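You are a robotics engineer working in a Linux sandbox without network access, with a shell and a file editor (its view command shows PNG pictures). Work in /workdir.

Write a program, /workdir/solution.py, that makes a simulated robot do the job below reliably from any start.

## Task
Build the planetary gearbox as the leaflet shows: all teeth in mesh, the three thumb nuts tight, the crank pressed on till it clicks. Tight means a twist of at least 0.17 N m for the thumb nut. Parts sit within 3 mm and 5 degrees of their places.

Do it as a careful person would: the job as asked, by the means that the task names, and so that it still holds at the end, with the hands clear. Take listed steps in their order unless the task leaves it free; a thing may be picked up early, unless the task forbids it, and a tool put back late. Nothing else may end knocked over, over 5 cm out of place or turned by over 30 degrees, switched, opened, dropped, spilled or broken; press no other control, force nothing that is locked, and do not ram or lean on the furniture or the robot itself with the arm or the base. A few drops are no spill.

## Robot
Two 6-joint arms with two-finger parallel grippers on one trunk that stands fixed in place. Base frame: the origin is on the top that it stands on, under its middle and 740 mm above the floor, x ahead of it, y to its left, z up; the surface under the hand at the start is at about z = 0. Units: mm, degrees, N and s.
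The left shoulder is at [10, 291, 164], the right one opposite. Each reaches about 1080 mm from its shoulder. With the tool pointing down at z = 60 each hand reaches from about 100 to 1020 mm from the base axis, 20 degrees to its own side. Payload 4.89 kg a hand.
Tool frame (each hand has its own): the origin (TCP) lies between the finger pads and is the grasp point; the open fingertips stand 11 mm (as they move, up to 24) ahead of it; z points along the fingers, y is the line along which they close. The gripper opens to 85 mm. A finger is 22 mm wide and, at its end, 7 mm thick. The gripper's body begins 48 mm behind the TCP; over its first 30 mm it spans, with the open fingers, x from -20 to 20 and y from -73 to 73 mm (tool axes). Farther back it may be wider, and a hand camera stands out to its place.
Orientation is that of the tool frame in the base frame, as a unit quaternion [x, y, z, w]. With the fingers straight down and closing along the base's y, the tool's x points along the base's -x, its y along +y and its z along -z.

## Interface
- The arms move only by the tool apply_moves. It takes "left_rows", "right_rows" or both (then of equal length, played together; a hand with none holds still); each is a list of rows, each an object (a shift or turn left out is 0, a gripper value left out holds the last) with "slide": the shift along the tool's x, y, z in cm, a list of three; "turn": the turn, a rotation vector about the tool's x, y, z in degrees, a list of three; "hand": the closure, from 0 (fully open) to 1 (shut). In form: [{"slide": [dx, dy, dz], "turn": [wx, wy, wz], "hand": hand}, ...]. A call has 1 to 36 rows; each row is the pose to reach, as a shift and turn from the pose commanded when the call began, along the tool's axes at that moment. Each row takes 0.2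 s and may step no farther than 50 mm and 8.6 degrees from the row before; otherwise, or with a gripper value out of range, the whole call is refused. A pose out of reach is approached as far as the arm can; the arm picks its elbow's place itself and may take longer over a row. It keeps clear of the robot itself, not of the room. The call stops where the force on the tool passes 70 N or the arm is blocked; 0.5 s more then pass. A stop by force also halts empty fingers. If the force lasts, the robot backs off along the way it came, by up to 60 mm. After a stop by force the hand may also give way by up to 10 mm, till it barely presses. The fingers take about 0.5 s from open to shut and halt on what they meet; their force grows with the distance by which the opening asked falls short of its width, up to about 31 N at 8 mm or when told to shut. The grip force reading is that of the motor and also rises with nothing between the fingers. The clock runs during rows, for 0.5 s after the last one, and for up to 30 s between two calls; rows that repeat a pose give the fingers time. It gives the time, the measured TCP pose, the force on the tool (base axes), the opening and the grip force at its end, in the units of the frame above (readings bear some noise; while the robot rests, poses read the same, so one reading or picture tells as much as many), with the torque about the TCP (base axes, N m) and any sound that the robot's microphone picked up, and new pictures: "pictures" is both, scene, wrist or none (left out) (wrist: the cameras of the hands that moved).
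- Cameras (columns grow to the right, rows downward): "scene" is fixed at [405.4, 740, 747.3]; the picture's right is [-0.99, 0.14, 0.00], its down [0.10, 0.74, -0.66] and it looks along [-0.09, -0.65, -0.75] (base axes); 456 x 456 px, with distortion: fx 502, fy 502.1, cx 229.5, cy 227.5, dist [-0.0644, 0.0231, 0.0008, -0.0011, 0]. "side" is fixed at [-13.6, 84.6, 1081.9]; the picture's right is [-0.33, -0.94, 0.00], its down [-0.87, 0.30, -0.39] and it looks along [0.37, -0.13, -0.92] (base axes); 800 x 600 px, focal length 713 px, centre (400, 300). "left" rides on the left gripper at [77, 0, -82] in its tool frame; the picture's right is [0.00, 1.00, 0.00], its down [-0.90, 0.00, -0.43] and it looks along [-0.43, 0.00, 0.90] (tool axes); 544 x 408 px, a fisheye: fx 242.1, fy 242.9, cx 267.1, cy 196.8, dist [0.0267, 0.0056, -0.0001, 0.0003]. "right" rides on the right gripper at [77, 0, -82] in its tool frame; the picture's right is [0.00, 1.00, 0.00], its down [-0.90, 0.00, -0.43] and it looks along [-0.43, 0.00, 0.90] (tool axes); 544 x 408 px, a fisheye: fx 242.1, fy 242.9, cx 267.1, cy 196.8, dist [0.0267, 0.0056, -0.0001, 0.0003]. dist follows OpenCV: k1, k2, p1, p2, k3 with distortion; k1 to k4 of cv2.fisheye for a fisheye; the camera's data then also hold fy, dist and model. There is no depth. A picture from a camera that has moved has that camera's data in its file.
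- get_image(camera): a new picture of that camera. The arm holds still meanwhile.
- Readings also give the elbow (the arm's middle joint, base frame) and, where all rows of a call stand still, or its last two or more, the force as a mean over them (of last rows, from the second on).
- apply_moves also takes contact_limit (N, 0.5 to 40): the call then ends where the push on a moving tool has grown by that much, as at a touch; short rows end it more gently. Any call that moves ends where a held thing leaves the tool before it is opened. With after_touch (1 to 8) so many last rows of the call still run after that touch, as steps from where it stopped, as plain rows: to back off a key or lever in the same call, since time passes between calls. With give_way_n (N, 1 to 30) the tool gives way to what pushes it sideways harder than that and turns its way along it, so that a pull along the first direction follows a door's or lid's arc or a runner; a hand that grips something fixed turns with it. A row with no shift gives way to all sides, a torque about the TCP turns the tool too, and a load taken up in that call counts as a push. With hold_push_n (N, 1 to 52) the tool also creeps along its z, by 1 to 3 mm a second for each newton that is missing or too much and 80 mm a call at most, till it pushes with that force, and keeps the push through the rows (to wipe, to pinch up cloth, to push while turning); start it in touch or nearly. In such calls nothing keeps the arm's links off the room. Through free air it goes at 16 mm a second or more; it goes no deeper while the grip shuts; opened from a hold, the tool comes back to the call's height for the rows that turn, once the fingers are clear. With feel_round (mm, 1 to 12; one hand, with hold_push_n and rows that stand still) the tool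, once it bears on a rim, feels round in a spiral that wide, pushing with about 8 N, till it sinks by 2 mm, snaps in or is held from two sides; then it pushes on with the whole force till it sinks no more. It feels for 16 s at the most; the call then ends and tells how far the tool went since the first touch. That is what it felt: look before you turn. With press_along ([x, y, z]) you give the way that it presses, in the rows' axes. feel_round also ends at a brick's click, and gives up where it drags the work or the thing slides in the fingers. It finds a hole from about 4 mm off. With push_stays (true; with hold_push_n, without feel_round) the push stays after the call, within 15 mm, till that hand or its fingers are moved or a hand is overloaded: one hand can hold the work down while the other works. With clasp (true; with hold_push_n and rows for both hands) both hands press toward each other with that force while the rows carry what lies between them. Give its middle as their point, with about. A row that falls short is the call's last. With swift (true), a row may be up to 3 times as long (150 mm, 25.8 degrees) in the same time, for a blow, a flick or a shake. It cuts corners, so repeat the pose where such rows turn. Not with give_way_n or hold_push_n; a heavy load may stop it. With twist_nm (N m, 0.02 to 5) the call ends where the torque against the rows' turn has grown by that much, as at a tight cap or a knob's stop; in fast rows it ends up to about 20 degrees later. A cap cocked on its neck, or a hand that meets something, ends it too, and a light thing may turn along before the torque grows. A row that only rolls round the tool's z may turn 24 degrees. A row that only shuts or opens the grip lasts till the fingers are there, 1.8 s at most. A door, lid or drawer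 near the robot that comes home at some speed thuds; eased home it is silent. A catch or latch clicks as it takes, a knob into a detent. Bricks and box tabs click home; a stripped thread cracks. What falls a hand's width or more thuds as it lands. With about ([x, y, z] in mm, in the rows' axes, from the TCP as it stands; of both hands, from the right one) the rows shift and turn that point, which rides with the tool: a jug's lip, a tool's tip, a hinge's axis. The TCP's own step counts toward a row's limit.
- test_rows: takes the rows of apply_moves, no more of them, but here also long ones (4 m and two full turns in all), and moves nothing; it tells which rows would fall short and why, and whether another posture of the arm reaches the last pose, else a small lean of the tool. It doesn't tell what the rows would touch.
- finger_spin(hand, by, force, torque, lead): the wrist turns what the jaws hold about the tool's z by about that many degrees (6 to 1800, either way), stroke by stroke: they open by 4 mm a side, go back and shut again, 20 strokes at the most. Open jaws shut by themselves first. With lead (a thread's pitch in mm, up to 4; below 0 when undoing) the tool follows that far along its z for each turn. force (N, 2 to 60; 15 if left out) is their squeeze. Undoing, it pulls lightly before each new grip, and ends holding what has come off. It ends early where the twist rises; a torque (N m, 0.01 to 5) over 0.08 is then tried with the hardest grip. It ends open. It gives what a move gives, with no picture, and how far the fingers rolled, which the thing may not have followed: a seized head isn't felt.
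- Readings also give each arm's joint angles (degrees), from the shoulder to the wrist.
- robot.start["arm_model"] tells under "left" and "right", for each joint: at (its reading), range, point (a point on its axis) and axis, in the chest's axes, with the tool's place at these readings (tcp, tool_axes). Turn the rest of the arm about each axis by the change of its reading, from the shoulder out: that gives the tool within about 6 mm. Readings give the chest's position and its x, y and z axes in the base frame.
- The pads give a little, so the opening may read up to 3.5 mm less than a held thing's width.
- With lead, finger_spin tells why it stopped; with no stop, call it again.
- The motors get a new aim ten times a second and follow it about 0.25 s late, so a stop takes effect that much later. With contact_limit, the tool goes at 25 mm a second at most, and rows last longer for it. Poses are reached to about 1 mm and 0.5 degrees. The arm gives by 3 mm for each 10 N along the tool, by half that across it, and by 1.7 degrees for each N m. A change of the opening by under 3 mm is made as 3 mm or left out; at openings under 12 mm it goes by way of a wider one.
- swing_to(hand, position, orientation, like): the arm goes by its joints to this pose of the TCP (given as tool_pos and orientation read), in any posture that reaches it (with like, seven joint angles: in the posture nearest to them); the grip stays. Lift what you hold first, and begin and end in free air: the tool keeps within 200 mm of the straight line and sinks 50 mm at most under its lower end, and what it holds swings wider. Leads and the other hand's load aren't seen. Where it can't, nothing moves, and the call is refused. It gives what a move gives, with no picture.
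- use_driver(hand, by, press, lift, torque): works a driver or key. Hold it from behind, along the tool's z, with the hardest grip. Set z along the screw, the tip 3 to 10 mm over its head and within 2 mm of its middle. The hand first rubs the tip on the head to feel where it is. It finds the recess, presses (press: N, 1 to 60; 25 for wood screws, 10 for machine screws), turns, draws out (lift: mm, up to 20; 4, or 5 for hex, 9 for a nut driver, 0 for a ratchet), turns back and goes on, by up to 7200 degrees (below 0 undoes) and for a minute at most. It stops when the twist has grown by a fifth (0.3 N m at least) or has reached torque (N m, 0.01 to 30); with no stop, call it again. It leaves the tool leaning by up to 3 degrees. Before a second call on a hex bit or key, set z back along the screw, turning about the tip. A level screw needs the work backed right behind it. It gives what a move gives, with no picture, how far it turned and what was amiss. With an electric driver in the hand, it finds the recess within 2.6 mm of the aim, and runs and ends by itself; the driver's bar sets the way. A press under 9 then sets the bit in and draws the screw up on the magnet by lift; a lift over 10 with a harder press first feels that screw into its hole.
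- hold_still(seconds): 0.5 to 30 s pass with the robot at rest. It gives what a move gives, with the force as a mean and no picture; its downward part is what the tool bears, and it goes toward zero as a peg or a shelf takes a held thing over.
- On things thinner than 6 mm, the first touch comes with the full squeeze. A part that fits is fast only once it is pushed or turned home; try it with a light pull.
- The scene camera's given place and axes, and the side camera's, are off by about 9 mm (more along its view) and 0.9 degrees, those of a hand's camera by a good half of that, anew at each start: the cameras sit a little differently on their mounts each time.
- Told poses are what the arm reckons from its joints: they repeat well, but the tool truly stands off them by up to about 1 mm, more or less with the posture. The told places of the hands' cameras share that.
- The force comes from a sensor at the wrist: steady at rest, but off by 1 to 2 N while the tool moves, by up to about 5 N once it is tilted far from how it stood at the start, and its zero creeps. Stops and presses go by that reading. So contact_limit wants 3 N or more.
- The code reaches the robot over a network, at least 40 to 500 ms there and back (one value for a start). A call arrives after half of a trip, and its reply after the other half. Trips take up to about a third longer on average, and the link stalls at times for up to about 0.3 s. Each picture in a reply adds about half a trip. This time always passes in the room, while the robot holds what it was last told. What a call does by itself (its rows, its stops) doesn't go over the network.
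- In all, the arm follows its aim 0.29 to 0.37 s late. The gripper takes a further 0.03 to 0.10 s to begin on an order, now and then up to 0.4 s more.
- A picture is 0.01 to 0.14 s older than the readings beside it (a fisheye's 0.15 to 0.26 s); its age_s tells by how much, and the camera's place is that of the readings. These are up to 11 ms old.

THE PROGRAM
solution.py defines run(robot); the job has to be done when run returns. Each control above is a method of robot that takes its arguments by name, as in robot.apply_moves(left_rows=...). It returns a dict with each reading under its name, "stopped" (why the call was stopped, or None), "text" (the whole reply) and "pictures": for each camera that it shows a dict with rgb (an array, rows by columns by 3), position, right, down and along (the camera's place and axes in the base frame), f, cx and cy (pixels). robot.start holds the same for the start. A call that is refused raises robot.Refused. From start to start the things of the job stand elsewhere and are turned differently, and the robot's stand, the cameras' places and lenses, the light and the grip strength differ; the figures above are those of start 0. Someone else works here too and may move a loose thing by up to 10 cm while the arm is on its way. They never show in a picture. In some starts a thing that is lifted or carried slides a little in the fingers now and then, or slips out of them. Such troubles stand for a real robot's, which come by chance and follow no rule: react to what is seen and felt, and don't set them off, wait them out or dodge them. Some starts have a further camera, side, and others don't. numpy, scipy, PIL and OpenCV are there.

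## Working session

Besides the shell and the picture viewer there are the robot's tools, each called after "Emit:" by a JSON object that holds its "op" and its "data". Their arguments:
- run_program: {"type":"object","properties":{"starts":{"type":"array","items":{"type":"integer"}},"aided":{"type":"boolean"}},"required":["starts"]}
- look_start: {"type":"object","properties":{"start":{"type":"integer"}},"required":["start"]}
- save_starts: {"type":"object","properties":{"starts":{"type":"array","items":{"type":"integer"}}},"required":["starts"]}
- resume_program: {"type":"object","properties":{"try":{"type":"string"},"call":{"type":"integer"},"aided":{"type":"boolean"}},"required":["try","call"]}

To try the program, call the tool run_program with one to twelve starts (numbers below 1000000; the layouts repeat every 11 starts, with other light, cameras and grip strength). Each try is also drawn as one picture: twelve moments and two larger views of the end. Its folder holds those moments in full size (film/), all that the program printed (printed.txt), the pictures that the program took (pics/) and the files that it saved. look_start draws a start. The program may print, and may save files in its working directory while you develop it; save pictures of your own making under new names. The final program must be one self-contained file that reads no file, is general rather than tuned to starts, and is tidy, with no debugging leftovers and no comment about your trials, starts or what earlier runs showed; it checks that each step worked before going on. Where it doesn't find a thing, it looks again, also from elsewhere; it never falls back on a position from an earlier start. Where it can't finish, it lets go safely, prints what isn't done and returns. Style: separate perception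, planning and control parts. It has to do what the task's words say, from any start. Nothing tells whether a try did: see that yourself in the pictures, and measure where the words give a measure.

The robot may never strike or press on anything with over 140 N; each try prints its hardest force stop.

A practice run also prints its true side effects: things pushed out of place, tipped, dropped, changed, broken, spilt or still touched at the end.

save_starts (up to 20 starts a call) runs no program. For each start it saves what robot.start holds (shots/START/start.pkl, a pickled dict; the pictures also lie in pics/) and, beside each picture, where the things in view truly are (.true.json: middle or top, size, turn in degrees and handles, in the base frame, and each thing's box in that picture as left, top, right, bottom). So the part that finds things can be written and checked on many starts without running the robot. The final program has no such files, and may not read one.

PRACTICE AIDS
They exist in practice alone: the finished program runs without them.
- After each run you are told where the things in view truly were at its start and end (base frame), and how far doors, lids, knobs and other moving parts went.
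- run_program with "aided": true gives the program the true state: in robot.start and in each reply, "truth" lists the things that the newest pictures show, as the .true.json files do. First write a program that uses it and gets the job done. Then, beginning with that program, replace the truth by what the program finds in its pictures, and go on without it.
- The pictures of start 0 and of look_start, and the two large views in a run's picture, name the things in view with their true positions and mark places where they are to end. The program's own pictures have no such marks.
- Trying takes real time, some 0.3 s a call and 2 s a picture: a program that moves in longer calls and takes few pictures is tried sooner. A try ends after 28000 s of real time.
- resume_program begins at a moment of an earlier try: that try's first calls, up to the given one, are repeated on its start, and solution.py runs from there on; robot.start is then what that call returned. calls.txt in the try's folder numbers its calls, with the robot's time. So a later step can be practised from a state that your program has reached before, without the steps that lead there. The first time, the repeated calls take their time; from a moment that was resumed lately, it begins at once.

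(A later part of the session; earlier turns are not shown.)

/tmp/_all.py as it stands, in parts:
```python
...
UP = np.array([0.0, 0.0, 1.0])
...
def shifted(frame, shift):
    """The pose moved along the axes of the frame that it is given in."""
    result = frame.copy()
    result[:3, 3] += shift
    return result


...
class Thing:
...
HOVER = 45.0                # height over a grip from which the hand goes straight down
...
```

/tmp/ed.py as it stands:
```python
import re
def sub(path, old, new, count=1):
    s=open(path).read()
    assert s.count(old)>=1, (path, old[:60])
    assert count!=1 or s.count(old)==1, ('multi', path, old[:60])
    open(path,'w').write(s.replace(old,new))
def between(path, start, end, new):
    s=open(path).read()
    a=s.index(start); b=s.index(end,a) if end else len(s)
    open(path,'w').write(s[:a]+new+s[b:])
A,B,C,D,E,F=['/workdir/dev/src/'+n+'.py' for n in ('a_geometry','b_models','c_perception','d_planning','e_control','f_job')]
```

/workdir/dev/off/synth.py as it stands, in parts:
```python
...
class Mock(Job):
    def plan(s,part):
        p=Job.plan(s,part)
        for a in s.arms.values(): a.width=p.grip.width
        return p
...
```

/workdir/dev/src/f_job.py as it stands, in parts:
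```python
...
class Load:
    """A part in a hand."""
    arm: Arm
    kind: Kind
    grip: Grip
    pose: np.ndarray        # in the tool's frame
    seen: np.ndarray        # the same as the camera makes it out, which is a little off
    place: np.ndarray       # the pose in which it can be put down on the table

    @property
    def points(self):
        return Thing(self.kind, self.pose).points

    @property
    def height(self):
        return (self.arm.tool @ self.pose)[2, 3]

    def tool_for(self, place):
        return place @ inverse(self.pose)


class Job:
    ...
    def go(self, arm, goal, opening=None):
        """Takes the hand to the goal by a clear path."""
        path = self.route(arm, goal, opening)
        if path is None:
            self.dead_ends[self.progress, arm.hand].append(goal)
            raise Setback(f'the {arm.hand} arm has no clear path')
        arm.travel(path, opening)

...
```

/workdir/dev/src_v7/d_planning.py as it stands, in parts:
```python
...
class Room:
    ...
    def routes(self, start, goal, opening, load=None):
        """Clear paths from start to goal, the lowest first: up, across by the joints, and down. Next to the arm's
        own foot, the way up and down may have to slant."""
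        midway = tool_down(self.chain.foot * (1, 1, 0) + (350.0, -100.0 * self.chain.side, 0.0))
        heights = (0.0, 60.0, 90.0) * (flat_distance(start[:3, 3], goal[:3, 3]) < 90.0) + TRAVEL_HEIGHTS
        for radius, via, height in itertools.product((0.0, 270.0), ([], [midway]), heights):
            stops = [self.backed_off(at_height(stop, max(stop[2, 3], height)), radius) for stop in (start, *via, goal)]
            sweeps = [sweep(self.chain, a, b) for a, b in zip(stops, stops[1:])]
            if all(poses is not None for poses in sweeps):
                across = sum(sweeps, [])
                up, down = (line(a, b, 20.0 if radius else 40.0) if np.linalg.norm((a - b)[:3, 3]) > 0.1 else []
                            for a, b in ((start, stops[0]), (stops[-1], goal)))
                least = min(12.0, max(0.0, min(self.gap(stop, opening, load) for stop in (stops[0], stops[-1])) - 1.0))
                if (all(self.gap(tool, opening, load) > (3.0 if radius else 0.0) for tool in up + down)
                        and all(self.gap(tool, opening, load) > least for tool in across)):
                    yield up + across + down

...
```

```bash
cd /workdir; sed -n 300,600p dev/src/f_job.py
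```

```text
        tool, unladen = part.pose @ grip.tool, arm.burden
        arm.feel(tool, 6.0, 4.0)
        if arm.tool[2, 3] > tool[2, 3] + 2.0:
            raise self.lose(part)
        arm.shut()
        view = self.look(arm)
        in_tool = inverse(view.tool) @ part.pose
        in_tool = shifted(in_tool, (0.0, -(in_tool @ grip.tool)[1, 3], 0.0))     # the fingers have centred it
        seen = locate_in_hand(part.kind, in_tool, view, others)
        note('gripped', arm.opening, grip.width, 'seen', (seen.pose - in_tool)[:3, 3], turn_of(seen.pose @ inverse(in_tool)), round(seen.support, 2), seen.count, 'apart', round(seen_apart(part.kind, in_tool, seen.pose, view), 2))
        if not arm.holds(grip.width) or (plan.mounts and seen_apart(part.kind, in_tool, seen.pose, view) > 1.0 + self.tolerance):
            arm.set_opening(grip.opening)
            part.doubtful = True
            raise Setback(f'the {part.kind.name} does not sit in the fingers as it should')
        if part.points[:, 2].min() > 5.0 and not self.comes_free(arm, unladen):
            arm.set_opening(grip.opening)
            self.forget(part)
            raise Setback(f'the {part.kind.name} is held fast by something')
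        self.scene.parts.remove(part)
        self.load = Load(arm, part.kind, grip, in_tool, seen.pose, part.pose if plan.mounts else plan.goal)
        arm.rise_to(tool[2, 3] + HOVER)
        return plan

    @staticmethod
    def comes_free(arm, unladen):
        """Lifts a gripped part a little, and sets it back if that takes more than its own weight."""
        start = arm.aim
        arm.travel(line(start, shifted(start, 6.0 * UP), 3.0))
        if arm.burden - unladen < 3.0:
            return True
        arm.travel(line(arm.aim, start, 3.0))
        return False

    def check_load(self, view):
        """Makes sure that the part still sits in the fingers as it did."""
        load = self.load
        fit = locate_in_hand(load.kind, load.seen, view, self.scene.gearbox())
        apart = seen_apart(load.kind, load.seen, fit.pose, view)
        note('in hand', (fit.pose - load.seen)[:3, 3], turn_of(fit.pose @ inverse(load.seen)), round(fit.support, 2), fit.count, 'apart', round(apart, 2))
        if not load.arm.holds(load.grip.width) or (fit.support > 0.55 and apart > self.tolerance):
            raise Setback(f'the {load.kind.name} has slid in the fingers')

    def put_down(self):
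        """Sets the held part on the table by touch."""
        load, arm = self.load, self.load.arm
        tool = load.tool_for(load.place)
        self.go(arm, shifted(tool, HOVER * UP))
        if arm.feel(shifted(tool, 6.0 * UP), 5.0, 4.0):
            arm.feel(shifted(tool, -6.0 * UP), 3.0, 0.8)
        self.release(load.grip.width + 12.0, Thing(load.kind, load.place, doubtful=True))

    def release(self, opening, part):
        arm = self.load.arm
        arm.set_opening(opening)
        self.scene.parts.append(part)
        self.load = None
        arm.rise_to(max(arm.aim[2, 3] + HOVER, 110.0))

    # ---- Mounting ------------------------------------------------------------------------------------

    def line_up(self, plan):
        """Brings the part over its seat. Returns the seat."""
        load, arm = self.load, self.load.arm
        seat = partial(nearest_seat, load.kind, self.scene, plan.goal)
        for _ in range(3):
            sight = at_height(seat(), max(20.0, plan.goal[2, 3]))[:3, 3]
            views = [self.look_at(arm, sight, tool_yaw(load.tool_for(seat())), 165.0)]
            self.check_load(views[0])
            if self.track_gearbox(arm, views):
                self.go(arm, load.tool_for(at_height(seat(), OVER_GEARBOX)))
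                views.append(self.look(arm))
                self.check_load(views[1])
                if self.track_gearbox(arm, views):
                    return seat()
        raise Setback('the gearbox cannot be made out')

    def lower(self, seat):
        """Lets the part down by touch. Returns the pose in which it sits."""
        load, arm, fitting = self.load, self.load.arm, FITTINGS[self.load.kind]

        def sinks(slack):
            arm.feel(shifted(arm.aim, (fitting.rest - 3.0 - load.height) * UP), 5.0, 1.0)
            note('stopped at', round(load.height, 2), (arm.tool @ load.pose - seat)[:2, 3])
            return load.height < fitting.rest + slack

        def on_teeth():
            return load.kind in (PLANET, SUN) and abs(load.height - MESH_HEIGHT) < 2.5

        def on_rim():
            return not on_teeth() and (fitting.centred or load.height < fitting.entry - 1.2)

        place = at_height(seat, fitting.entry + 3.0)
        for x, y, turn in fitting.tries:
            arm.feel(load.tool_for(upright(*(place[:3, 3] + (x, y, 0.0)), yaw_of(seat) + turn)), 5.0, 4.0)
            if sinks(fitting.slack) or (on_rim() and sinks(4.5 if arm.feel_round() else fitting.slack)):
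                return upright(*seat[:2, 3], fitting.rest, yaw_of(seat) + turn)
            if on_teeth():
                self.lift(load.height + 3.0)
                place = arm.aim @ load.pose
                continue
            self.lift(fitting.entry + 3.0)
            if load.kind in (PLANET, SUN):
                break
        raise Setback(f'the {load.kind.name} does not go down onto its seat')

    def lift(self, height):
        """Sets the held part level, so that it does not jam, and draws it up till its underside is this high."""
        load, arm = self.load, self.load.arm
        here = arm.aim @ load.pose
        level, raised = (load.tool_for(levelled(here, z)) for z in (here[2, 3], height))
        arm.travel(line(arm.aim, level, turn_step=2.0) + line(level, raised, 6.0))

    def confirm(self, arm, part):
        """Checks from above that a mounted part is in its place. Returns how the picture shows it."""
        view = self.look(arm)
        if not self.track_gearbox(arm, [view]):
            raise Setback('the gearbox is not where it was')
        fit = refine([part.kind], part.pose, [view], (1.0, 1.0, 3, 0.01, 0.01, 4), self.scene.without(part))
        note('seated', part.kind.name, (fit.pose - part.pose)[:3, 3], round(wrap(yaw_of(fit.pose) - yaw_of(part.pose)), 1), round(fit.support, 2), fit.count)
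        if fit.support < 0.3 or fit.pose[2, 3] > FITTINGS[part.kind].rest + 4.5:
            raise self.lose(part)
        return levelled(fit.pose, max(fit.pose[2, 3], SEAT_HEIGHTS[part.kind]))

    def mount(self, plan):
        """Puts the held part into the gearbox."""
        arm = self.load.arm
        part = Thing(self.load.kind, self.lower(self.line_up(plan)), mounted=True)
        if part.kind is NUT:
            arm.spin(360.0)
        self.release(max(arm.opening, plan.grip.width + 7.0), part)
        self.confirm(arm, part)

    def work_on(self, kind):
        """Does the next thing that a part of this kind needs: finds it, sees how it lies, moves it or mounts it."""
        part = min(self.scene.loose(kind), key=lambda part: flat_distance(part.centre, self.scene.base[:3, 3]), default=None)
        if part is None or (self.lost_at is not None and self.scene.missing(kind) > 0):
            self.search(kind)
        elif part.doubtful:
            self.forget(part)
            self.examine(kind, part.centre)
        else:
            if kind is RING and self.setbacks[self.progress]:
                self.measure_base()
            if kind is CRANK and part.standing:
                self.find_square()
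            plan = self.pick(part)
            self.mount(plan) if plan.mounts else self.put_down()

    def find_square(self):
        """Finds how the square end of the sun's shaft is turned."""
        sun = self.scene.mounted(SUN)[0]
        end = transform(sun.pose, (SQUARE_FOOT + 5.0) * UP)
        arm = self.arm_near(end)
        views = [self.look_at(arm, end, yaw, 130.0, 29.0) for yaw in (-45.0, 45.0)]
        if not self.track_gearbox(arm, views):
            raise Setback('the gearbox is not where it was')
        sun.pose = locate_square(sun.pose, views)

    # ---- Making fast ---------------------------------------------------------------------------------

    def hover_over(self, part):
        """Brings an empty hand over a mounted part and sees where that is. Returns the arm and the grip."""
        rooms, tools = self.surroundings(part)
        plan = plan_mounting(part.pose, seatings(part.kind, [part.pose], rooms), rooms, tools)
        if plan is None:
            raise Setback(f'no hand can get at the {part.kind.name}')
        arm = self.use(plan.hand)
        self.go(arm, shifted(part.pose @ plan.grip.tool, HOVER * UP), plan.grip.opening)
        part.pose = self.confirm(arm, part)
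        return arm, plan.grip

    def tighten(self, nut):
        """Runs a nut down till it has the twist asked for and is seen to sit on the bridge."""
        tight = False
        for _ in range(6):
            arm, grip = self.hover_over(nut)
            if tight and nut.pose[2, 3] < SEAT_HEIGHTS[NUT] + 2.0:
                nut.fast = True
                return
            if not arm.feel(nut.pose @ grip.tool, 6.0, 4.0):
                raise Setback('the fingers do not get round the thumb nut')
            tight = arm.spin(1080.0)
            arm.set_opening(grip.opening)
            arm.rise_to(arm.aim[2, 3] + HOVER)
        raise Setback('the thumb nut does not get tight')

    def press_home(self, crank):
        """Presses on the crank's hub with the shut fingers till it clicks."""
        arm, grip = self.hover_over(crank)
        arm.shut()
        top = at_height(crank.pose @ grip.tool, crank.pose[2, 3] + CRANK_HUB + fingertip_reach(0.0))
        arm.feel(shifted(top, 5.0 * UP), 5.0, 4.0)
        arm.feel(shifted(top, -4.0 * UP), 4.0, 1.5)
        clicked = any(arm.push(force) for force in CRANK_PUSHES)
        arm.rise_to(arm.aim[2, 3] + HOVER)
        if not clicked:
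            raise Setback('the crank has not clicked')
        crank.fast = True
        self.confirm(arm, crank)

    # ---- The whole job -------------------------------------------------------------------------------

    @property
    def progress(self):
        """How many parts are mounted, and how many of them are fast."""
        mounted = self.scene.mounted() if self.calibrated else []
        return len(mounted), sum(part.fast for part in mounted)

    @property
    def tolerance(self):
        """How far a held part may seem to have moved; more each time that this has been a reason to start again."""
        return 1.0 + 0.3 * self.setbacks[self.progress]

    def unfastened(self):
        return [part for part in self.scene.mounted() if part.kind in (NUT, CRANK) and not part.fast]

    def advance(self):
        """Takes the next step. Returns whether there was one left."""
        if not self.calibrated:
            self.take_stock()
        elif self.unfastened():
            part = self.unfastened()[0]
            (self.tighten if part.kind is NUT else self.press_home)(part)
        elif self.progress[0] < len(STEPS):
            self.work_on(STEPS[self.progress[0]])
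        else:
            for arm in self.arms.values():
                self.park(arm)
            return False
        return True

    def recover(self):
        """Brings the hands up and empties them."""
        load = self.load
        if load is not None and not load.arm.holds(load.grip.width):
            self.lost_at, self.load = transform(load.arm.tool, load.points.mean(0)), None
            load.arm.set_opening(load.grip.width + 7.0)
        if self.load is not None:
            load.arm.rise_to(load.arm.tool[2, 3] + OVER_GEARBOX - load.height)
            self.put_down()
        for arm in self.arms.values():
            with suppress(Setback):     # next to its own foot, an arm cannot always go straight up
                arm.rise_to(120.0)

    def build(self):
        """Takes step after step, and each again after a setback. Returns whether the gearbox is finished."""
        unsettled = False
        while self.setbacks[self.progress] < MOST_SETBACKS and self.rounds[self.progress] < MOST_ROUNDS:
            self.rounds[self.progress] += 1
            try:
                if unsettled:
                    self.recover()
                unsettled = False
                note('=====', self.progress, STEPS[min(self.progress[0], 13)].name, checkpoint(self))
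                if not self.advance():
                    return True
            except TROUBLES as setback:
                print(f'Setback: {setback}.')
                note('SETBACK', setback, checkpoint(self), '' if isinstance(setback, Setback) else _tb.format_exc())
                self.setbacks[self.progress] += 1
                unsettled = True
        return False

    def give_up(self):
        """Lets go of what is held, gets the hands clear and tells what is left to do."""
        for action in (self.recover, self.let_go, *(partial(self.park, arm) for arm in self.arms.values() if self.scene)):
            with suppress(*TROUBLES):
                action()
        left = [f'mount a {kind.name}' for kind in STEPS[self.progress[0]:]]
        left += [f'make a {part.kind.name} fast' for part in self.unfastened()] if self.calibrated else []
        print('Not done:', ', '.join(left) or 'get the hands clear')

    def let_go(self):
        """Sets a held part down right where it is."""
        if self.load is not None:
            arm = self.load.arm
            arm.feel(shifted(arm.aim, -(self.load.height + 5.0) * UP), 4.0, 3.0)
            self.release(self.load.grip.opening, Thing(self.load.kind, arm.tool @ self.load.pose))


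def run(robot):
    job = Job(robot)
    if job.build():
        print('The gearbox is built.')
    else:
        job.give_up()
```

```bash
cd /workdir; cat /tmp/c.py; cat dev/off/synth.py; time python /tmp/c.py 110 13 2>&1 | tail -30
```

```text
import sys; sys.path.insert(0,'/workdir/dev/off')
from synth import *
seed,upto=int(sys.argv[1]),int(sys.argv[2])
job=layout(seed); sc=job.scene; job.calibrated=True
for kind in STEPS[:upto]:
    part=min(sc.loose(kind), key=lambda part: flat_distance(part.centre, sc.base[:3, 3])); part.pose=seats(kind,sc)[0]; part.mounted=True; part.fast=kind is NUT
go=Job.go
def go2(s,arm,goal,opening=None):
    try: go(s,arm,goal,opening)
    except Setback:
        room=s.room(arm); L=s.load; op=max(arm.opening,opening or 0)
        print('start',show(arm.aim),arm.chain.joints(arm.aim),room.gap(arm.aim,op,L)); print('goal',show(goal),arm.chain.joints(goal),room.gap(goal,op,L))
        for h in (60,90,112,140,180,250,330):
            a,b=(at_height(t,max(h,t[2,3])) for t in (arm.aim,goal)); sw=sweep(arm.chain,a,b)
            print(h,room.gap(a,op,L),room.gap(b,op,L),sw and np.array([room.gap(t,op,L) for t in sw]).round())
        sys.exit()
Job.go=go2; job.build(); print('\n'.join(LOG))
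"""synth.py FIRST LAST: the job's planning on random layouts, with a kinematic mock and perfect perception."""
import sys; sys.path.insert(0,'/workdir/dev')
import load
from load import *
G=load.__dict__; LOG=[]
G['note']=lambda *a: LOG.append(' '.join(map(str,a))) if a[0] in('plan','=====','SETBACK') else None
G['checkpoint']=lambda job:''
import traceback; G['_tb']=traceback
G['print']=lambda *a:None
class FakeView:
    def __init__(s,tool): s.tool=tool
G['locate_again']=lambda part,view,others: Fit(part.pose,1,100)
G['refine']=lambda kinds,start,*a,**k: Fit(start,1,100)
G['locate_in_hand']=lambda kind,start,*a: Fit(start,1,100)
G['seen_apart']=lambda *a:0.0
G['locate_square']=lambda sun,views:sun
Scene.update=lambda *a,**k:None; Scene.track=lambda *a,**k:True; Scene.find_gearbox=lambda *a,**k:None
def follow(s,path,closure=None,**o):
    for p in path:
        if s.chain.joints(p) is None: LOG.append('SETBACK unreachable pose '+show(p)); break
    s.aim=s.tool=path[-1]; j=s.chain.joints(s.aim); s.joints=s.joints if j is None else j; s.rows+=len(path)
    if closure is not None: s.opening=max(85*(1-closure),s.width if closure==1.0 else 0)
    return True
Arm.follow=follow; Arm.reaches=lambda s,p:True; Arm.holds=lambda s,w:True; Arm.look=lambda s,sc:FakeView(s.tool); Arm.spin=lambda s,by:True; Arm.push=lambda s,f:True
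class Mock(Job):
    def plan(s,part):
        p=Job.plan(s,part)
        for a in s.arms.values(): a.width=p.grip.width
        return p
    def lower(s,seat):
        s.load.arm.follow([s.load.tool_for(seat)]); return seat
    def put_down(s):
        g=s.load.place; Job.put_down(s); s.last=levelled(g,0) if tilt_of(g)<62 else g
    def forget(s,part):
        s.last=levelled(part.pose,0) if tilt_of(part.pose)<62 else part.pose; Job.forget(s,part)
    def examine(s,kind,place):
        s.look_round(place,165.0+kind.solid.radius/3); s.scene.parts.append(Thing(kind,s.last))
    def take_stock(s):
        sc=s.scene; s.survey()
        for h in HANDS: s.look_round_base(s.use(h))
        s.calibrated=True
    def measure_base(s): pass
def layout(seed):
    rng=np.random.default_rng(seed); s=pickle.load(open(f'/workdir/shots/{seed%11}/start.pkl','rb'))
    job=Mock.__new__(Mock); job.load=job.lost_at=None; job.arms={}; job.calibrated=False; job.setbacks=Counter(); job.rounds=Counter(); job.dead_ends=defaultdict(list)
    for h in HANDS:
        a=job.arms[h]=Arm.__new__(Arm); a.hand=h; a.chain=Chain(s['arm_model'][h],np.array(s['chest position'])); a.aim=a.tool=job.parking(a); a.opening=85; a.joints=a.chain.joints(a.aim); a.burden=0; a.rows=0; a.width=0
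    while True:
        lf=upright(rng.uniform(565,650),rng.uniform(-120,120),0,rng.uniform(-8,8))@pose((-96,0,0)); sc=job.scene=Scene(lf)
        sc.base=upright(rng.uniform(160,420),rng.uniform(-140,140),0,rng.uniform(0,360)); base=Thing(BASE,sc.base).points[:,:2]
        if cdist(base,sc.leaflet[:,:2]).min()>40 and np.linalg.norm(base,axis=1).min()>105: break
    feet=np.array([a.chain.foot[:2] for a in job.arms.values()]); flip=-1 if rng.random()<0.25 else 1; lfi=inverse(lf)
    for kind in sorted(STEPS,key=lambda k:-k.solid.radius):
        lo,hi={RING:(100,590),CARRIER:(100,590),SUN:(100,590),PLANET:(-130,590),BRIDGE:(-480,-100),CRANK:(-480,-40)}.get(kind,(-480,230))
        way=fallen_poses(CRANK)[rng.integers(2)] if kind is CRANK else np.eye(4)
        while True:
            t=Thing(kind,upright(rng.uniform(50,580),flip*rng.uniform(lo,hi),0,rng.uniform(0,360))@way); p=t.points[::3,:2]; q=transform(lfi,t.centre)
            if (cdist(p,base[::5]).min()>30 and flat_distance(t.centre,sc.base[:3,3])>90 and cdist(p,sc.leaflet[:,:2]).min()>22 and cdist(p,feet).min()>100 and np.linalg.norm(p,axis=1).min()>110 and p[:,0].min()>20
                and np.linalg.norm(t.centre)<720 and not(q[0]>0 and abs(q[1])<210)
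                and all(cdist(p,o.points[::3,:2]).min()>18 and flat_distance(t.centre,o.centre)>65*(o.kind is RING) for o in sc.parts)): break
        sc.parts.append(t)
    return job
if __name__=='__main__':
  for seed in (range(int(sys.argv[1]),int(sys.argv[2])) if len(sys.argv)==3 else map(int,sys.argv[2:-1])):
    LOG.clear(); job=layout(seed); t0=time.process_time(); ok=job.build()
    sb=[]; step=''
    for l in LOG:
        if l.startswith('====='): step=l[6:]
        if l.startswith('SETBACK'): sb.append(step+':'+l[8:70])
    print('ok ' if ok else 'BAD',seed,'base',job.scene.base[:2,3].round(),'rounds',sum(job.rounds.values()),'max',max(job.rounds.values()),f'cpu {time.process_time()-t0:.0f}',dict(Counter(sb)),flush=True)
    open(f'/tmp/synth{seed}.txt','w').write('\n'.join(LOG))
start [ 98.15 165.33  73.65] yaw -142.91 tilt 134.30 [ 16.04 -15.86 148.59  92.84  65.54  38.97] 15.0
goal [137.64 187.57  87.52] yaw -151.80 tilt 135.00 [ 78.51  -7.76 147.43 123.63 132.63 113.  ] 15.0
60 15.0 15.0 [ 15.  15.   6.  -4. -12. -19. -23. -25. -25. -22. -16.  -9.   1. -inf -inf  15.]
90 15.0 15.0 [ 15.  15.  15.   9.  -0.  -8. -13. -16. -16. -14. -10.  -3.   6. -inf -inf  15.]
112 -inf 15.0 [-inf -inf  15.  15.  15.  14.   9.   6.   6.   8.  12.  15.  15. -inf -inf  15.]
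140 -inf 15.0 [-inf -inf  15.  15.  15.  15.  15.  15.  15.  15.  15.  15.  15. -inf -inf  15.]
180 15.0 15.0 [ 15.  15.  15.  15.  15.  15.  15.  15.  15.  15.  15.  15.  15. -inf -inf  15.]
250 15.0 15.0 [15. 15. 15. 15. 15. 15. 15. 15. 15. 15. 15. 15. 15. 15. 15. 15.]
330 15.0 15.0 [15. 15. 15. 15. 15. 15. 15. 15. 15. 15. 15. 15. 15. 15. 15. 15.]
real	0m3.525s
user	0m3.480s
sys	0m0.188s
```

```bash
cd /workdir; python - <<'E'
exec(open('/workdir/dev/ed.py').read())
sub(D,"itertools.product((0.0, 270.0), ([], [midway]), heights)","itertools.product((0.0, 270.0, 360.0), ([], [midway]), heights)")
sub(F,"    place: np.ndarray       # the pose in which it can be put down on the table\n","    places: list            # poses in which it can be put down, the last being the one in which it was found\n")
sub(F,"part.pose if plan.mounts else plan.goal)","[part.pose] if plan.mounts else [plan.goal, part.pose])")
sub(F,"""        tool = load.tool_for(load.place)
        self.go(arm, shifted(tool, HOVER * UP))""","""        place = load.places.pop(0) if len(load.places) > 1 else load.places[0]
        tool = load.tool_for(place)
        self.go(arm, shifted(tool, HOVER * UP))""")
sub(F,"Thing(load.kind, load.place, doubtful=True)","Thing(load.kind, place, doubtful=True)")
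E
sed -i 's/g=s.load.place;/g=s.load.places[0];/' dev/off/synth.py; grep -n "\.place\b" dev/src/f_job.py; time python dev/off/synth.py 110 111; tail -12 /tmp/synth110.txt | cut -c1-200
```

```text
190:        self.scene.base = upright(*found[0][0].place[:2])
ok  110 base [291. -73.] rounds 34 max 5 cpu 86 {'(13, 3) crank :the left arm has no clear path  ': 1}
plan crank left False part [ 76.91 114.97  12.1 ] yaw 118.20 tilt 90.00 pick yaw 28 tilt 46 goal [164.56 160.58   0.  ] yaw 103.20 tilt 0.00 tilt 45
SETBACK the left arm has no clear path  
===== (13, 3) crank 
===== (13, 3) crank 
plan crank left False part [ 76.91 114.97  12.1 ] yaw 118.20 tilt 90.00 pick yaw 28 tilt 46 goal [216.96 169.49   0.  ] yaw 148.20 tilt 0.00 tilt 45
plan crank left False part [ 76.91 114.97  12.1 ] yaw 118.20 tilt 90.00 pick yaw 28 tilt 46 goal [216.96 169.49   0.  ] yaw 148.20 tilt 0.00 tilt 45
===== (13, 3) crank 
===== (13, 3) crank 
plan crank left True part [216.96 169.49   0.  ] yaw 148.20 tilt 0.00 pick yaw -32 tilt 0 goal [290.58 -72.84  59.  ] yaw 120.49 tilt 0.00 tilt 0
plan crank left True part [216.96 169.49   0.  ] yaw 148.20 tilt 0.00 pick yaw -32 tilt 0 goal [290.58 -72.84  59.  ] yaw 120.49 tilt 0.00 tilt 0
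===== (14, 3) crank 
===== (14, 4) crank 
real	1m27.538s
user	1m27.418s
sys	0m0.263s
```

```bash
cd /workdir; python - <<'E'
exec(open('/workdir/dev/ed.py').read())
sub(D,"itertools.product((0.0, 270.0, 360.0), ([], [midway]), heights)","itertools.product((0.0, 270.0), ([], [midway]), heights)")
E
cat dev/src/a_geometry.py dev/src/b_models.py
```

```text
"""Builds the planetary gearbox with two arms, using the hand cameras and the wrist force sensors.

Parts of this file, in order: geometry, part models, perception, planning, control, the job.
Units are mm, degrees and N. A pose is a 4 x 4 matrix in the robot's base frame unless stated otherwise.
"""
import copy
import itertools
from collections import Counter, defaultdict
from contextlib import suppress
from dataclasses import dataclass, field
from functools import cache, partial

import cv2
import numpy as np
from scipy import ndimage
from scipy.optimize import least_squares
from scipy.spatial import KDTree
from scipy.spatial.distance import cdist
from scipy.spatial.transform import Rotation

# ======================================================================================================
# Geometry
# ======================================================================================================

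HANDS = ('left', 'right')
UP = np.array([0.0, 0.0, 1.0])


def pose(position=(0, 0, 0), turn=(0, 0, 0)):
    """Pose from a position and a rotation vector in degrees."""
    result = np.eye(4)
    result[:3, :3] = Rotation.from_rotvec(np.array(turn, float), degrees=True).as_matrix()
    result[:3, 3] = position
    return result


def upright(x, y, z=0.0, yaw=0.0):
    return pose((x, y, z), (0, 0, yaw))


def tool_down(position, yaw=0.0, lean=0.0):
    """Tool pose with the fingers down. The camera looks toward `yaw`; `lean` tips the fingers that way."""
    return upright(*position, yaw) @ pose(turn=(0, 180 - lean, 0))


def inverse(frame):
    result = np.eye(4)
    result[:3, :3] = frame[:3, :3].T
    result[:3, 3] = -frame[:3, :3].T @ frame[:3, 3]
    return result


def transform(frame, points):
    return np.asarray(points, float) @ frame[:3, :3].T + frame[:3, 3]


def shifted(frame, shift):
    """The pose moved along the axes of the frame that it is given in."""
    result = frame.copy()
    result[:3, 3] += shift
    return result


def at_height(frame, z):
    return shifted(frame, (0, 0, z - frame[2, 3]))


def levelled(frame, z):
    """The upright pose at this height that has the place and the yaw of the given one."""
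    return upright(*frame[:2, 3], z, yaw_of(frame))


def turned_about(frame, point, turn):
    """The pose turned by a rotation vector about a fixed point."""
    return pose(point, turn) @ pose(-np.asarray(point, float)) @ frame


def turn_of(frame):
    return Rotation.from_matrix(frame[:3, :3]).as_rotvec(degrees=True)


def continued(turn, before):
    """The same turn as a rotation vector that follows on from the one before, also past half a turn."""
    return min(turn, turn - 360.0 * unit(turn), key=lambda option: np.linalg.norm(option - before))


def bearing(vector):
    return float(np.degrees(np.arctan2(vector[1], vector[0])))


def heading(angle):
    angle = np.radians(angle)
    return np.stack([np.cos(angle), np.sin(angle), np.zeros_like(angle)], -1)


def yaw_of(frame):
    return bearing(frame[:3, 0])


def tool_yaw(tool):
    return bearing(tool[:3, 1]) - 90.0


def tilt_of(frame):
    return float(np.degrees(np.arccos(np.clip(frame[2, 2], -1, 1))))


def wrap(angle, period=360.0):
    return (angle + period / 2) % period - period / 2


def flat_distance(a, b):
    return float(np.hypot(a[0] - b[0], a[1] - b[1]))


def unit(vectors):
    return vectors / np.maximum(np.linalg.norm(vectors, axis=-1, keepdims=True), 1e-9)


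def ramp(values, low, high):
    return np.clip((values - low) / (high - low), 0.0, 1.0)


def box_crossing(origin, directions, low, high):
    """Distances at which rays enter and leave a box; a ray misses where it leaves before it enters."""
    safe = np.where(np.abs(directions) < 1e-9, 1e-9, directions)
    a, b = (low - origin) / safe, (high - origin) / safe
    return np.maximum(np.minimum(a, b).max(-1), 0.0), np.maximum(a, b).min(-1)


def balls_at(points, radius):
    """Balls as rows of x, y, z and radius."""
    points = np.reshape(points, (-1, 3))
    return np.c_[points, np.full(len(points), float(radius))]


def beads(frame, start, end, radius):
    """Balls along a line given in a frame."""
    count = int(np.linalg.norm(np.subtract(end, start)) / (0.7 * radius)) + 2
    return balls_at(transform(frame, np.linspace(start, end, count)), radius)


# ======================================================================================================
# Part models
# ======================================================================================================

def circle(radius, centre=(0, 0), count=48):
    return radius * heading(np.arange(count) * 360.0 / count)[:, :2] + np.asarray(centre)[:2]


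def bar(length, start_radius, end_radius, angle=0.0):
    """Outline of a round-ended arm that runs from the origin toward `angle`."""
    taper = np.degrees(np.arcsin((start_radius - end_radius) / length))
    nose = end_radius * heading(np.linspace(taper - 90, 90 - taper, 24)) + (length, 0, 0)
    tail = start_radius * heading(np.linspace(90 - taper, 270 + taper, 24))
    return transform(upright(0, 0, 0, angle), np.vstack([nose, tail]))[:, :2]


def toothed(count, flank):
    """Outline with `count` teeth, one along x; `flank` lists (radius, half width) from root to tip."""
    radius, half_width = np.array(flank, float).T
    angle = np.degrees(np.arcsin(half_width / radius))
    angles = np.concatenate([-angle, angle[::-1]]) + 360.0 / count * np.arange(count)[:, None]
    return (np.concatenate([radius, radius[::-1]])[None, :, None] * heading(angles))[..., :2].reshape(-1, 2)


def square(half_side, angle=0.0):
    return half_side * np.sqrt(2) * heading(angle + 45.0 + 90.0 * np.arange(4))[:, :2]


class Solid:
    """Upright prisms (outline, bottom, top) less holes, kept as two height maps and as points on their edges."""
    CELL = 0.2

    def __init__(self, prisms, holes=(), spacing=1.0):
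        edges = [self._edges(*prism, spacing) for prism in [*prisms, *holes]]
        self.points, self.along, self.corners, self.on_top = (np.concatenate(part) for part in zip(*edges))
        self.low, self.high = self.points.min(0) - (1, 1, 0), self.points.max(0) + (1, 1, 0)
        self.tops = self._map([(outline, top) for outline, _, top in sorted(prisms, key=lambda prism: prism[2])]
                              + [(outline, -1) for outline, _, _ in holes])
        self.bottoms = self._map([(outline, bottom) for outline, bottom, _ in sorted(prisms, key=lambda prism: -prism[1])])
        self.skin = self._skin(spacing)
        self.sparse = self.skin[np.unique(self.skin // 2.5, axis=0, return_index=True)[1]]
        self.middle = self.skin.mean(0)
        self.radius = np.linalg.norm(self.sparse - self.middle, axis=1).max()
        rows, columns = np.nonzero(self.tops > 0)
        tops, bottoms = self.tops[rows, columns], self.bottoms[rows, columns]
        self.mass_centre = np.average(np.c_[self.low[:2] + np.c_[columns, rows] * self.CELL, (tops + bottoms) / 2],
                                      axis=0, weights=tops - bottoms)

    def mass_heights(self, ups):
        """Height of the centre of mass over the table, for each of the solid's directions that may point up."""
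        offsets = self.mass_centre - self.points[::2]
        return np.array([(offsets @ up).max() for up in ups])

    def _map(self, layers):
        """A map with each layer (outline, height) painted over the ones before."""
        heights = np.full(np.ceil((self.high - self.low)[1::-1] / self.CELL).astype(int) + 1, -1, np.float32)
        for outline, height in layers:
            cells = np.round((outline - self.low[:2]) / self.CELL * 16).astype(np.int32)
            cv2.fillPoly(heights, [cells], float(height), shift=4)
        return heights

    @staticmethod
    def _edges(outline, bottom, top, spacing):
        """Points on both rims and on the upright lines, their directions, the sides that meet at each upright
        line, and which points lie on the top rim."""
        sides = np.roll(outline, -1, 0) - outline
        counts = np.maximum(np.round(np.linalg.norm(sides, axis=1) / spacing), 1).astype(int)
        index = np.repeat(np.arange(len(outline)), counts)
        share = np.concatenate([(np.arange(count) + 0.5) / count for count in counts])
        rim = outline[index] + share[:, None] * sides[index]
        levels = np.linspace(bottom, top, 2 * max(1, int((top - bottom) / spacing / 1.5)) + 1)[1::2]
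        walls = np.c_[np.repeat(outline, len(levels), 0), np.tile(levels, len(outline))]
        points = np.vstack([np.c_[rim, np.full(len(rim), z)] for z in (top, bottom)] + [walls])
        along = np.vstack([np.c_[unit(sides[index]), np.zeros(len(rim))]] * 2 + [np.tile(UP, (len(walls), 1))])
        corners = np.vstack([np.zeros((2 * len(rim), 4)),
                             np.repeat(np.c_[sides, np.roll(sides, 1, 0)], len(levels), 0)])
        return points, along, corners, np.arange(len(points)) < len(rim)

    def _skin(self, spacing):
        """Points all over the surface."""
        stride = round(spacing / self.CELL)
        levels = np.linspace(self.low[2] + 0.01, self.high[2] - 0.01, int((self.high - self.low)[2] / spacing) + 2)
        filled = (self.bottoms[::stride, ::stride, None] < levels) & (levels < self.tops[::stride, ::stride, None])
        row, column, level = np.nonzero(filled & ~ndimage.binary_erosion(filled))
        return np.c_[self.low[:2] + np.c_[column, row] * stride * self.CELL, levels[level]]

    def hit(self, origin, directions):
        """Distance along each ray to the solid, infinite where the ray misses it."""
        near, far = box_crossing(origin, directions, self.low, self.high)
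        result = np.full(len(directions), np.inf)
        candidates = np.flatnonzero(near < far)
        for first in range(0, len(candidates), 2000):
            crossing = candidates[first:first + 2000]
            span = (far - near)[crossing, None]
            steps = np.linspace(0.002, 0.998, int(np.clip(span.max() / 0.5, 8, 120)))
            depth = (near[crossing, None] + span * steps).astype(np.float32)
            x, y, z = (np.float32(origin[k]) + depth * directions[crossing, k, None].astype(np.float32)
                       for k in range(3))
            rows = np.clip(((y - self.low[1]) / self.CELL + 0.5).astype(int), 0, self.tops.shape[0] - 1)
            columns = np.clip(((x - self.low[0]) / self.CELL + 0.5).astype(int), 0, self.tops.shape[1] - 1)
            inside = (self.bottoms[rows, columns] < z) & (z < self.tops[rows, columns])
            found = inside.any(1)
            result[crossing[found]] = depth[found, inside[found].argmax(1)]
        return result


@dataclass(eq=False)
class Kind:
    """A sort of part. Its frame has the origin under its bore and z up, as it sits in the gearbox."""
    name: str
    count: int
    colour: object          # a hue in degrees, or 'dark', 'black', 'white' or 'steel'
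    solid: Solid
    period: float           # turn about z after which it looks the same; 0 for a round part
    area: tuple             # least and greatest area that it covers in a picture, in square mm
    creases: bool = False   # whether the rims of its top faces stand out against its own walls
    reversible: bool = False
    bore: float = 0.0       # radius of a bore that is too narrow for light to get in


@dataclass(eq=False)
class Thing:
    kind: Kind
    pose: np.ndarray
    mounted: bool = False
    fast: bool = False      # whether a nut is tight or the crank has clicked
    doubtful: bool = False  # whether it may lie in another way than its pose says

    @property
    def centre(self):
        return transform(self.pose, self.kind.solid.middle)

    @property
    def points(self):
        return transform(self.pose, self.kind.solid.sparse)

    @property
    def standing(self):
        """Whether it stands upright on the table."""
        return tilt_of(self.pose) < 1.0 and self.pose[2, 3] < 1.0


def on_table(kind, frame):
    """The pose raised or lowered till the part touches the table."""
    return shifted(frame, (0.3 - transform(frame, kind.solid.points)[:, 2].min()) * UP)


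@cache
def fallen_poses(kind):
    """The ways other than upright in which a part can lie on the table: its centre of mass is lowest in them."""
    spins, tips = np.meshgrid(np.arange(0.0, max(kind.period, 1), 3.0), np.arange(45.0, 180.1, 3.0), indexing='ij')
    turns = Rotation.from_euler('zx', np.c_[spins.ravel(), tips.ravel()], degrees=True)
    ups = turns.inv().apply(UP)
    heights = kind.solid.mass_heights(ups).reshape(spins.shape)
    stable = (heights <= ndimage.minimum_filter(heights, 7, mode=('wrap', 'nearest'))) & (heights < 32.0) & (tips > 45.0)
    stable[:, -1] = np.all(heights[:, -1] < heights[:, -2])
    ways = []
    for index in sorted(np.flatnonzero(stable), key=lambda index: heights.flat[index]):
        if all(ups[index] @ way[2, :3] < 0.97 for way in ways) and not (kind.reversible and ups[index, 2] < -0.9):
            ways.append(on_table(kind, pose(turn=turns[index].as_rotvec(degrees=True))))
    return ways


def equivalents(kind, frame):
    """The poses in which a part looks the same as in this one."""
    return [frame @ upright(0, 0, 0, turn) for turn in np.arange(0.0, 360.0, kind.period or 15.0)]


STUD_CIRCLE = 69.5
STUD_ANGLES = (90.0, 210.0, 330.0)
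PIN_CIRCLE = 36.0
PIN_ANGLES = (30.0, 150.0, 270.0)
STUD_PLACES = STUD_CIRCLE * heading(np.array(STUD_ANGLES))
PIN_PLACES = PIN_CIRCLE * heading(np.array(PIN_ANGLES))
TOOTH_PITCH, RING_PITCH = 30.0, 10.0      # the turn from tooth to tooth, of the small gears and of the ring
CRANK_HUB = 11.4            # height of the crank's hub
SQUARE_FOOT = 40.5          # height at which the sun's shaft becomes square
SQUARE_HALF_SIDE = 5.0
GEAR_OUTLINE = toothed(12, [(14.8, 2.25), (17.0, 2.25), (19.0, 1.6), (20.4, 0.7)])

BASE = Kind('base', 1, 'dark', Solid([(circle(81.8, count=120), 4.0, 8.8)], spacing=2.0), 0, (14000, 30000))
STUDS = Kind('studs', 1, 'steel', Solid([(circle(3.0, place, 24), 34.0, 57.5) for place in STUD_PLACES]), 120, (0, 0))
RING = Kind('ring gear', 1, 180.0, Solid(
    [(circle(63.1, count=120), 0.3, 19.8)] + [(bar(STUD_CIRCLE, 8.7, 8.7, angle), 0.3, 19.8) for angle in STUD_ANGLES],
    [(toothed(36, [(52.4, 3.5), (54.9, 2.35), (57.4, 1.0)]), 0.3, 19.8)]
    + [(circle(3.6, place, 20), 0.3, 19.8) for place in STUD_PLACES]), 120, (2200, 11000), creases=True, reversible=True)
CARRIER = Kind('planet carrier', 1, 265.0, Solid(
    [(circle(17.2), 0.3, 7.8)] + [(bar(PIN_CIRCLE, 9.9, 9.9, angle), 0.3, 7.8) for angle in PIN_ANGLES]
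    + [(circle(4.85, place, 24), 7.8, 27.0) for place in PIN_PLACES]), 120, (1200, 4500))
PLANET = Kind('planet gear', 3, 20.0, Solid([(GEAR_OUTLINE, 0.4, 11.5), (circle(9.95), 11.5, 23.5)]), 30, (500, 1900))
SUN = Kind('sun gear', 1, 51.0, Solid(
    [(GEAR_OUTLINE, 0.4, 11.4), (circle(8.9), 11.4, SQUARE_FOOT),
     (square(SQUARE_HALF_SIDE, 45.0), SQUARE_FOOT, 50.7)]), 90, (650, 2400))
SPACER = Kind('spacer', 3, 'black', Solid([(circle(7.4), 0.4, 14.4)], spacing=0.8), 0, (90, 400), reversible=True)
BRIDGE = Kind('bearing bridge', 1, 'white', Solid(
    [(circle(19.0), 0.3, 4.8), (circle(15.5), 4.8, 13.7)]
    + [(bar(STUD_CIRCLE, 8.7, 8.7, angle), 0.3, 4.8) for angle in STUD_ANGLES],
    [(circle(9.4), 0.3, 13.7)] + [(circle(3.6, place, 20), 0.3, 4.8) for place in STUD_PLACES]),
    120, (2000, 6000), creases=True)
NUT = Kind('thumb nut', 3, 42.0, Solid([(circle(7.0), 0.2, 3.1), (circle(11.65), 3.1, 12.8)], spacing=0.8),
           0, (220, 700), bore=3.0)
CRANK = Kind('crank', 1, 0.0, Solid(
    [(bar(37.8, 11.8, 7.85), 0.5, 11.4), (circle(6.85, (37.8, 0), 24), 11.4, 35.2)],
    [(square(5.55, 45.0), 0.5, 11.4)]), 360, (500, 1900))
LOOSE_KINDS = (RING, BRIDGE, CARRIER, SUN, PLANET, CRANK, NUT, SPACER)

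# The leaflet leans back from its lower edge. Its frame: origin in the middle of that edge, x toward its back.
LEAFLET_WIDTH, LEAFLET_DEPTH, LEAFLET_HEIGHT, LEAFLET_FOOT = 420.0, 134.0, 265.0, 193.0


def fingertip_reach(opening):
    """How far the fingertips stand ahead of the TCP; the fingers swing forward as they close."""
    return 11.0 + np.sqrt(57.15 ** 2 - (opening / 2 - 4.9) ** 2) - 43.0 - (85.0 - opening) / 85.0 * 0.9


def gripper_boxes(opening):
    """The fingertips, the finger links and the body as boxes (low corner, high corner) in the tool frame."""
    half, tip = opening / 2, fingertip_reach(opening)
    finger = [((-11.0, half, tip - 38.0), (11.0, half + 7.5, tip)),
              ((-14.0, half, tip - 56.0), (14.0, half + 21.0, tip - 36.0)),
              ((-20.0, half / 2, -78.0), (20.0, max(half + 31.0, 62.0), tip - 52.0))]
    mirrored = [((low[0], -high[1], low[2]), (high[0], -low[1], high[2])) for low, high in finger]
    body = [((-20.0, -44.0, -78.0), (20.0, 44.0, -48.0)), ((-38.0, -62.0, -140.0), (38.0, 62.0, -72.0))]
    return np.array(finger + mirrored + body)
```

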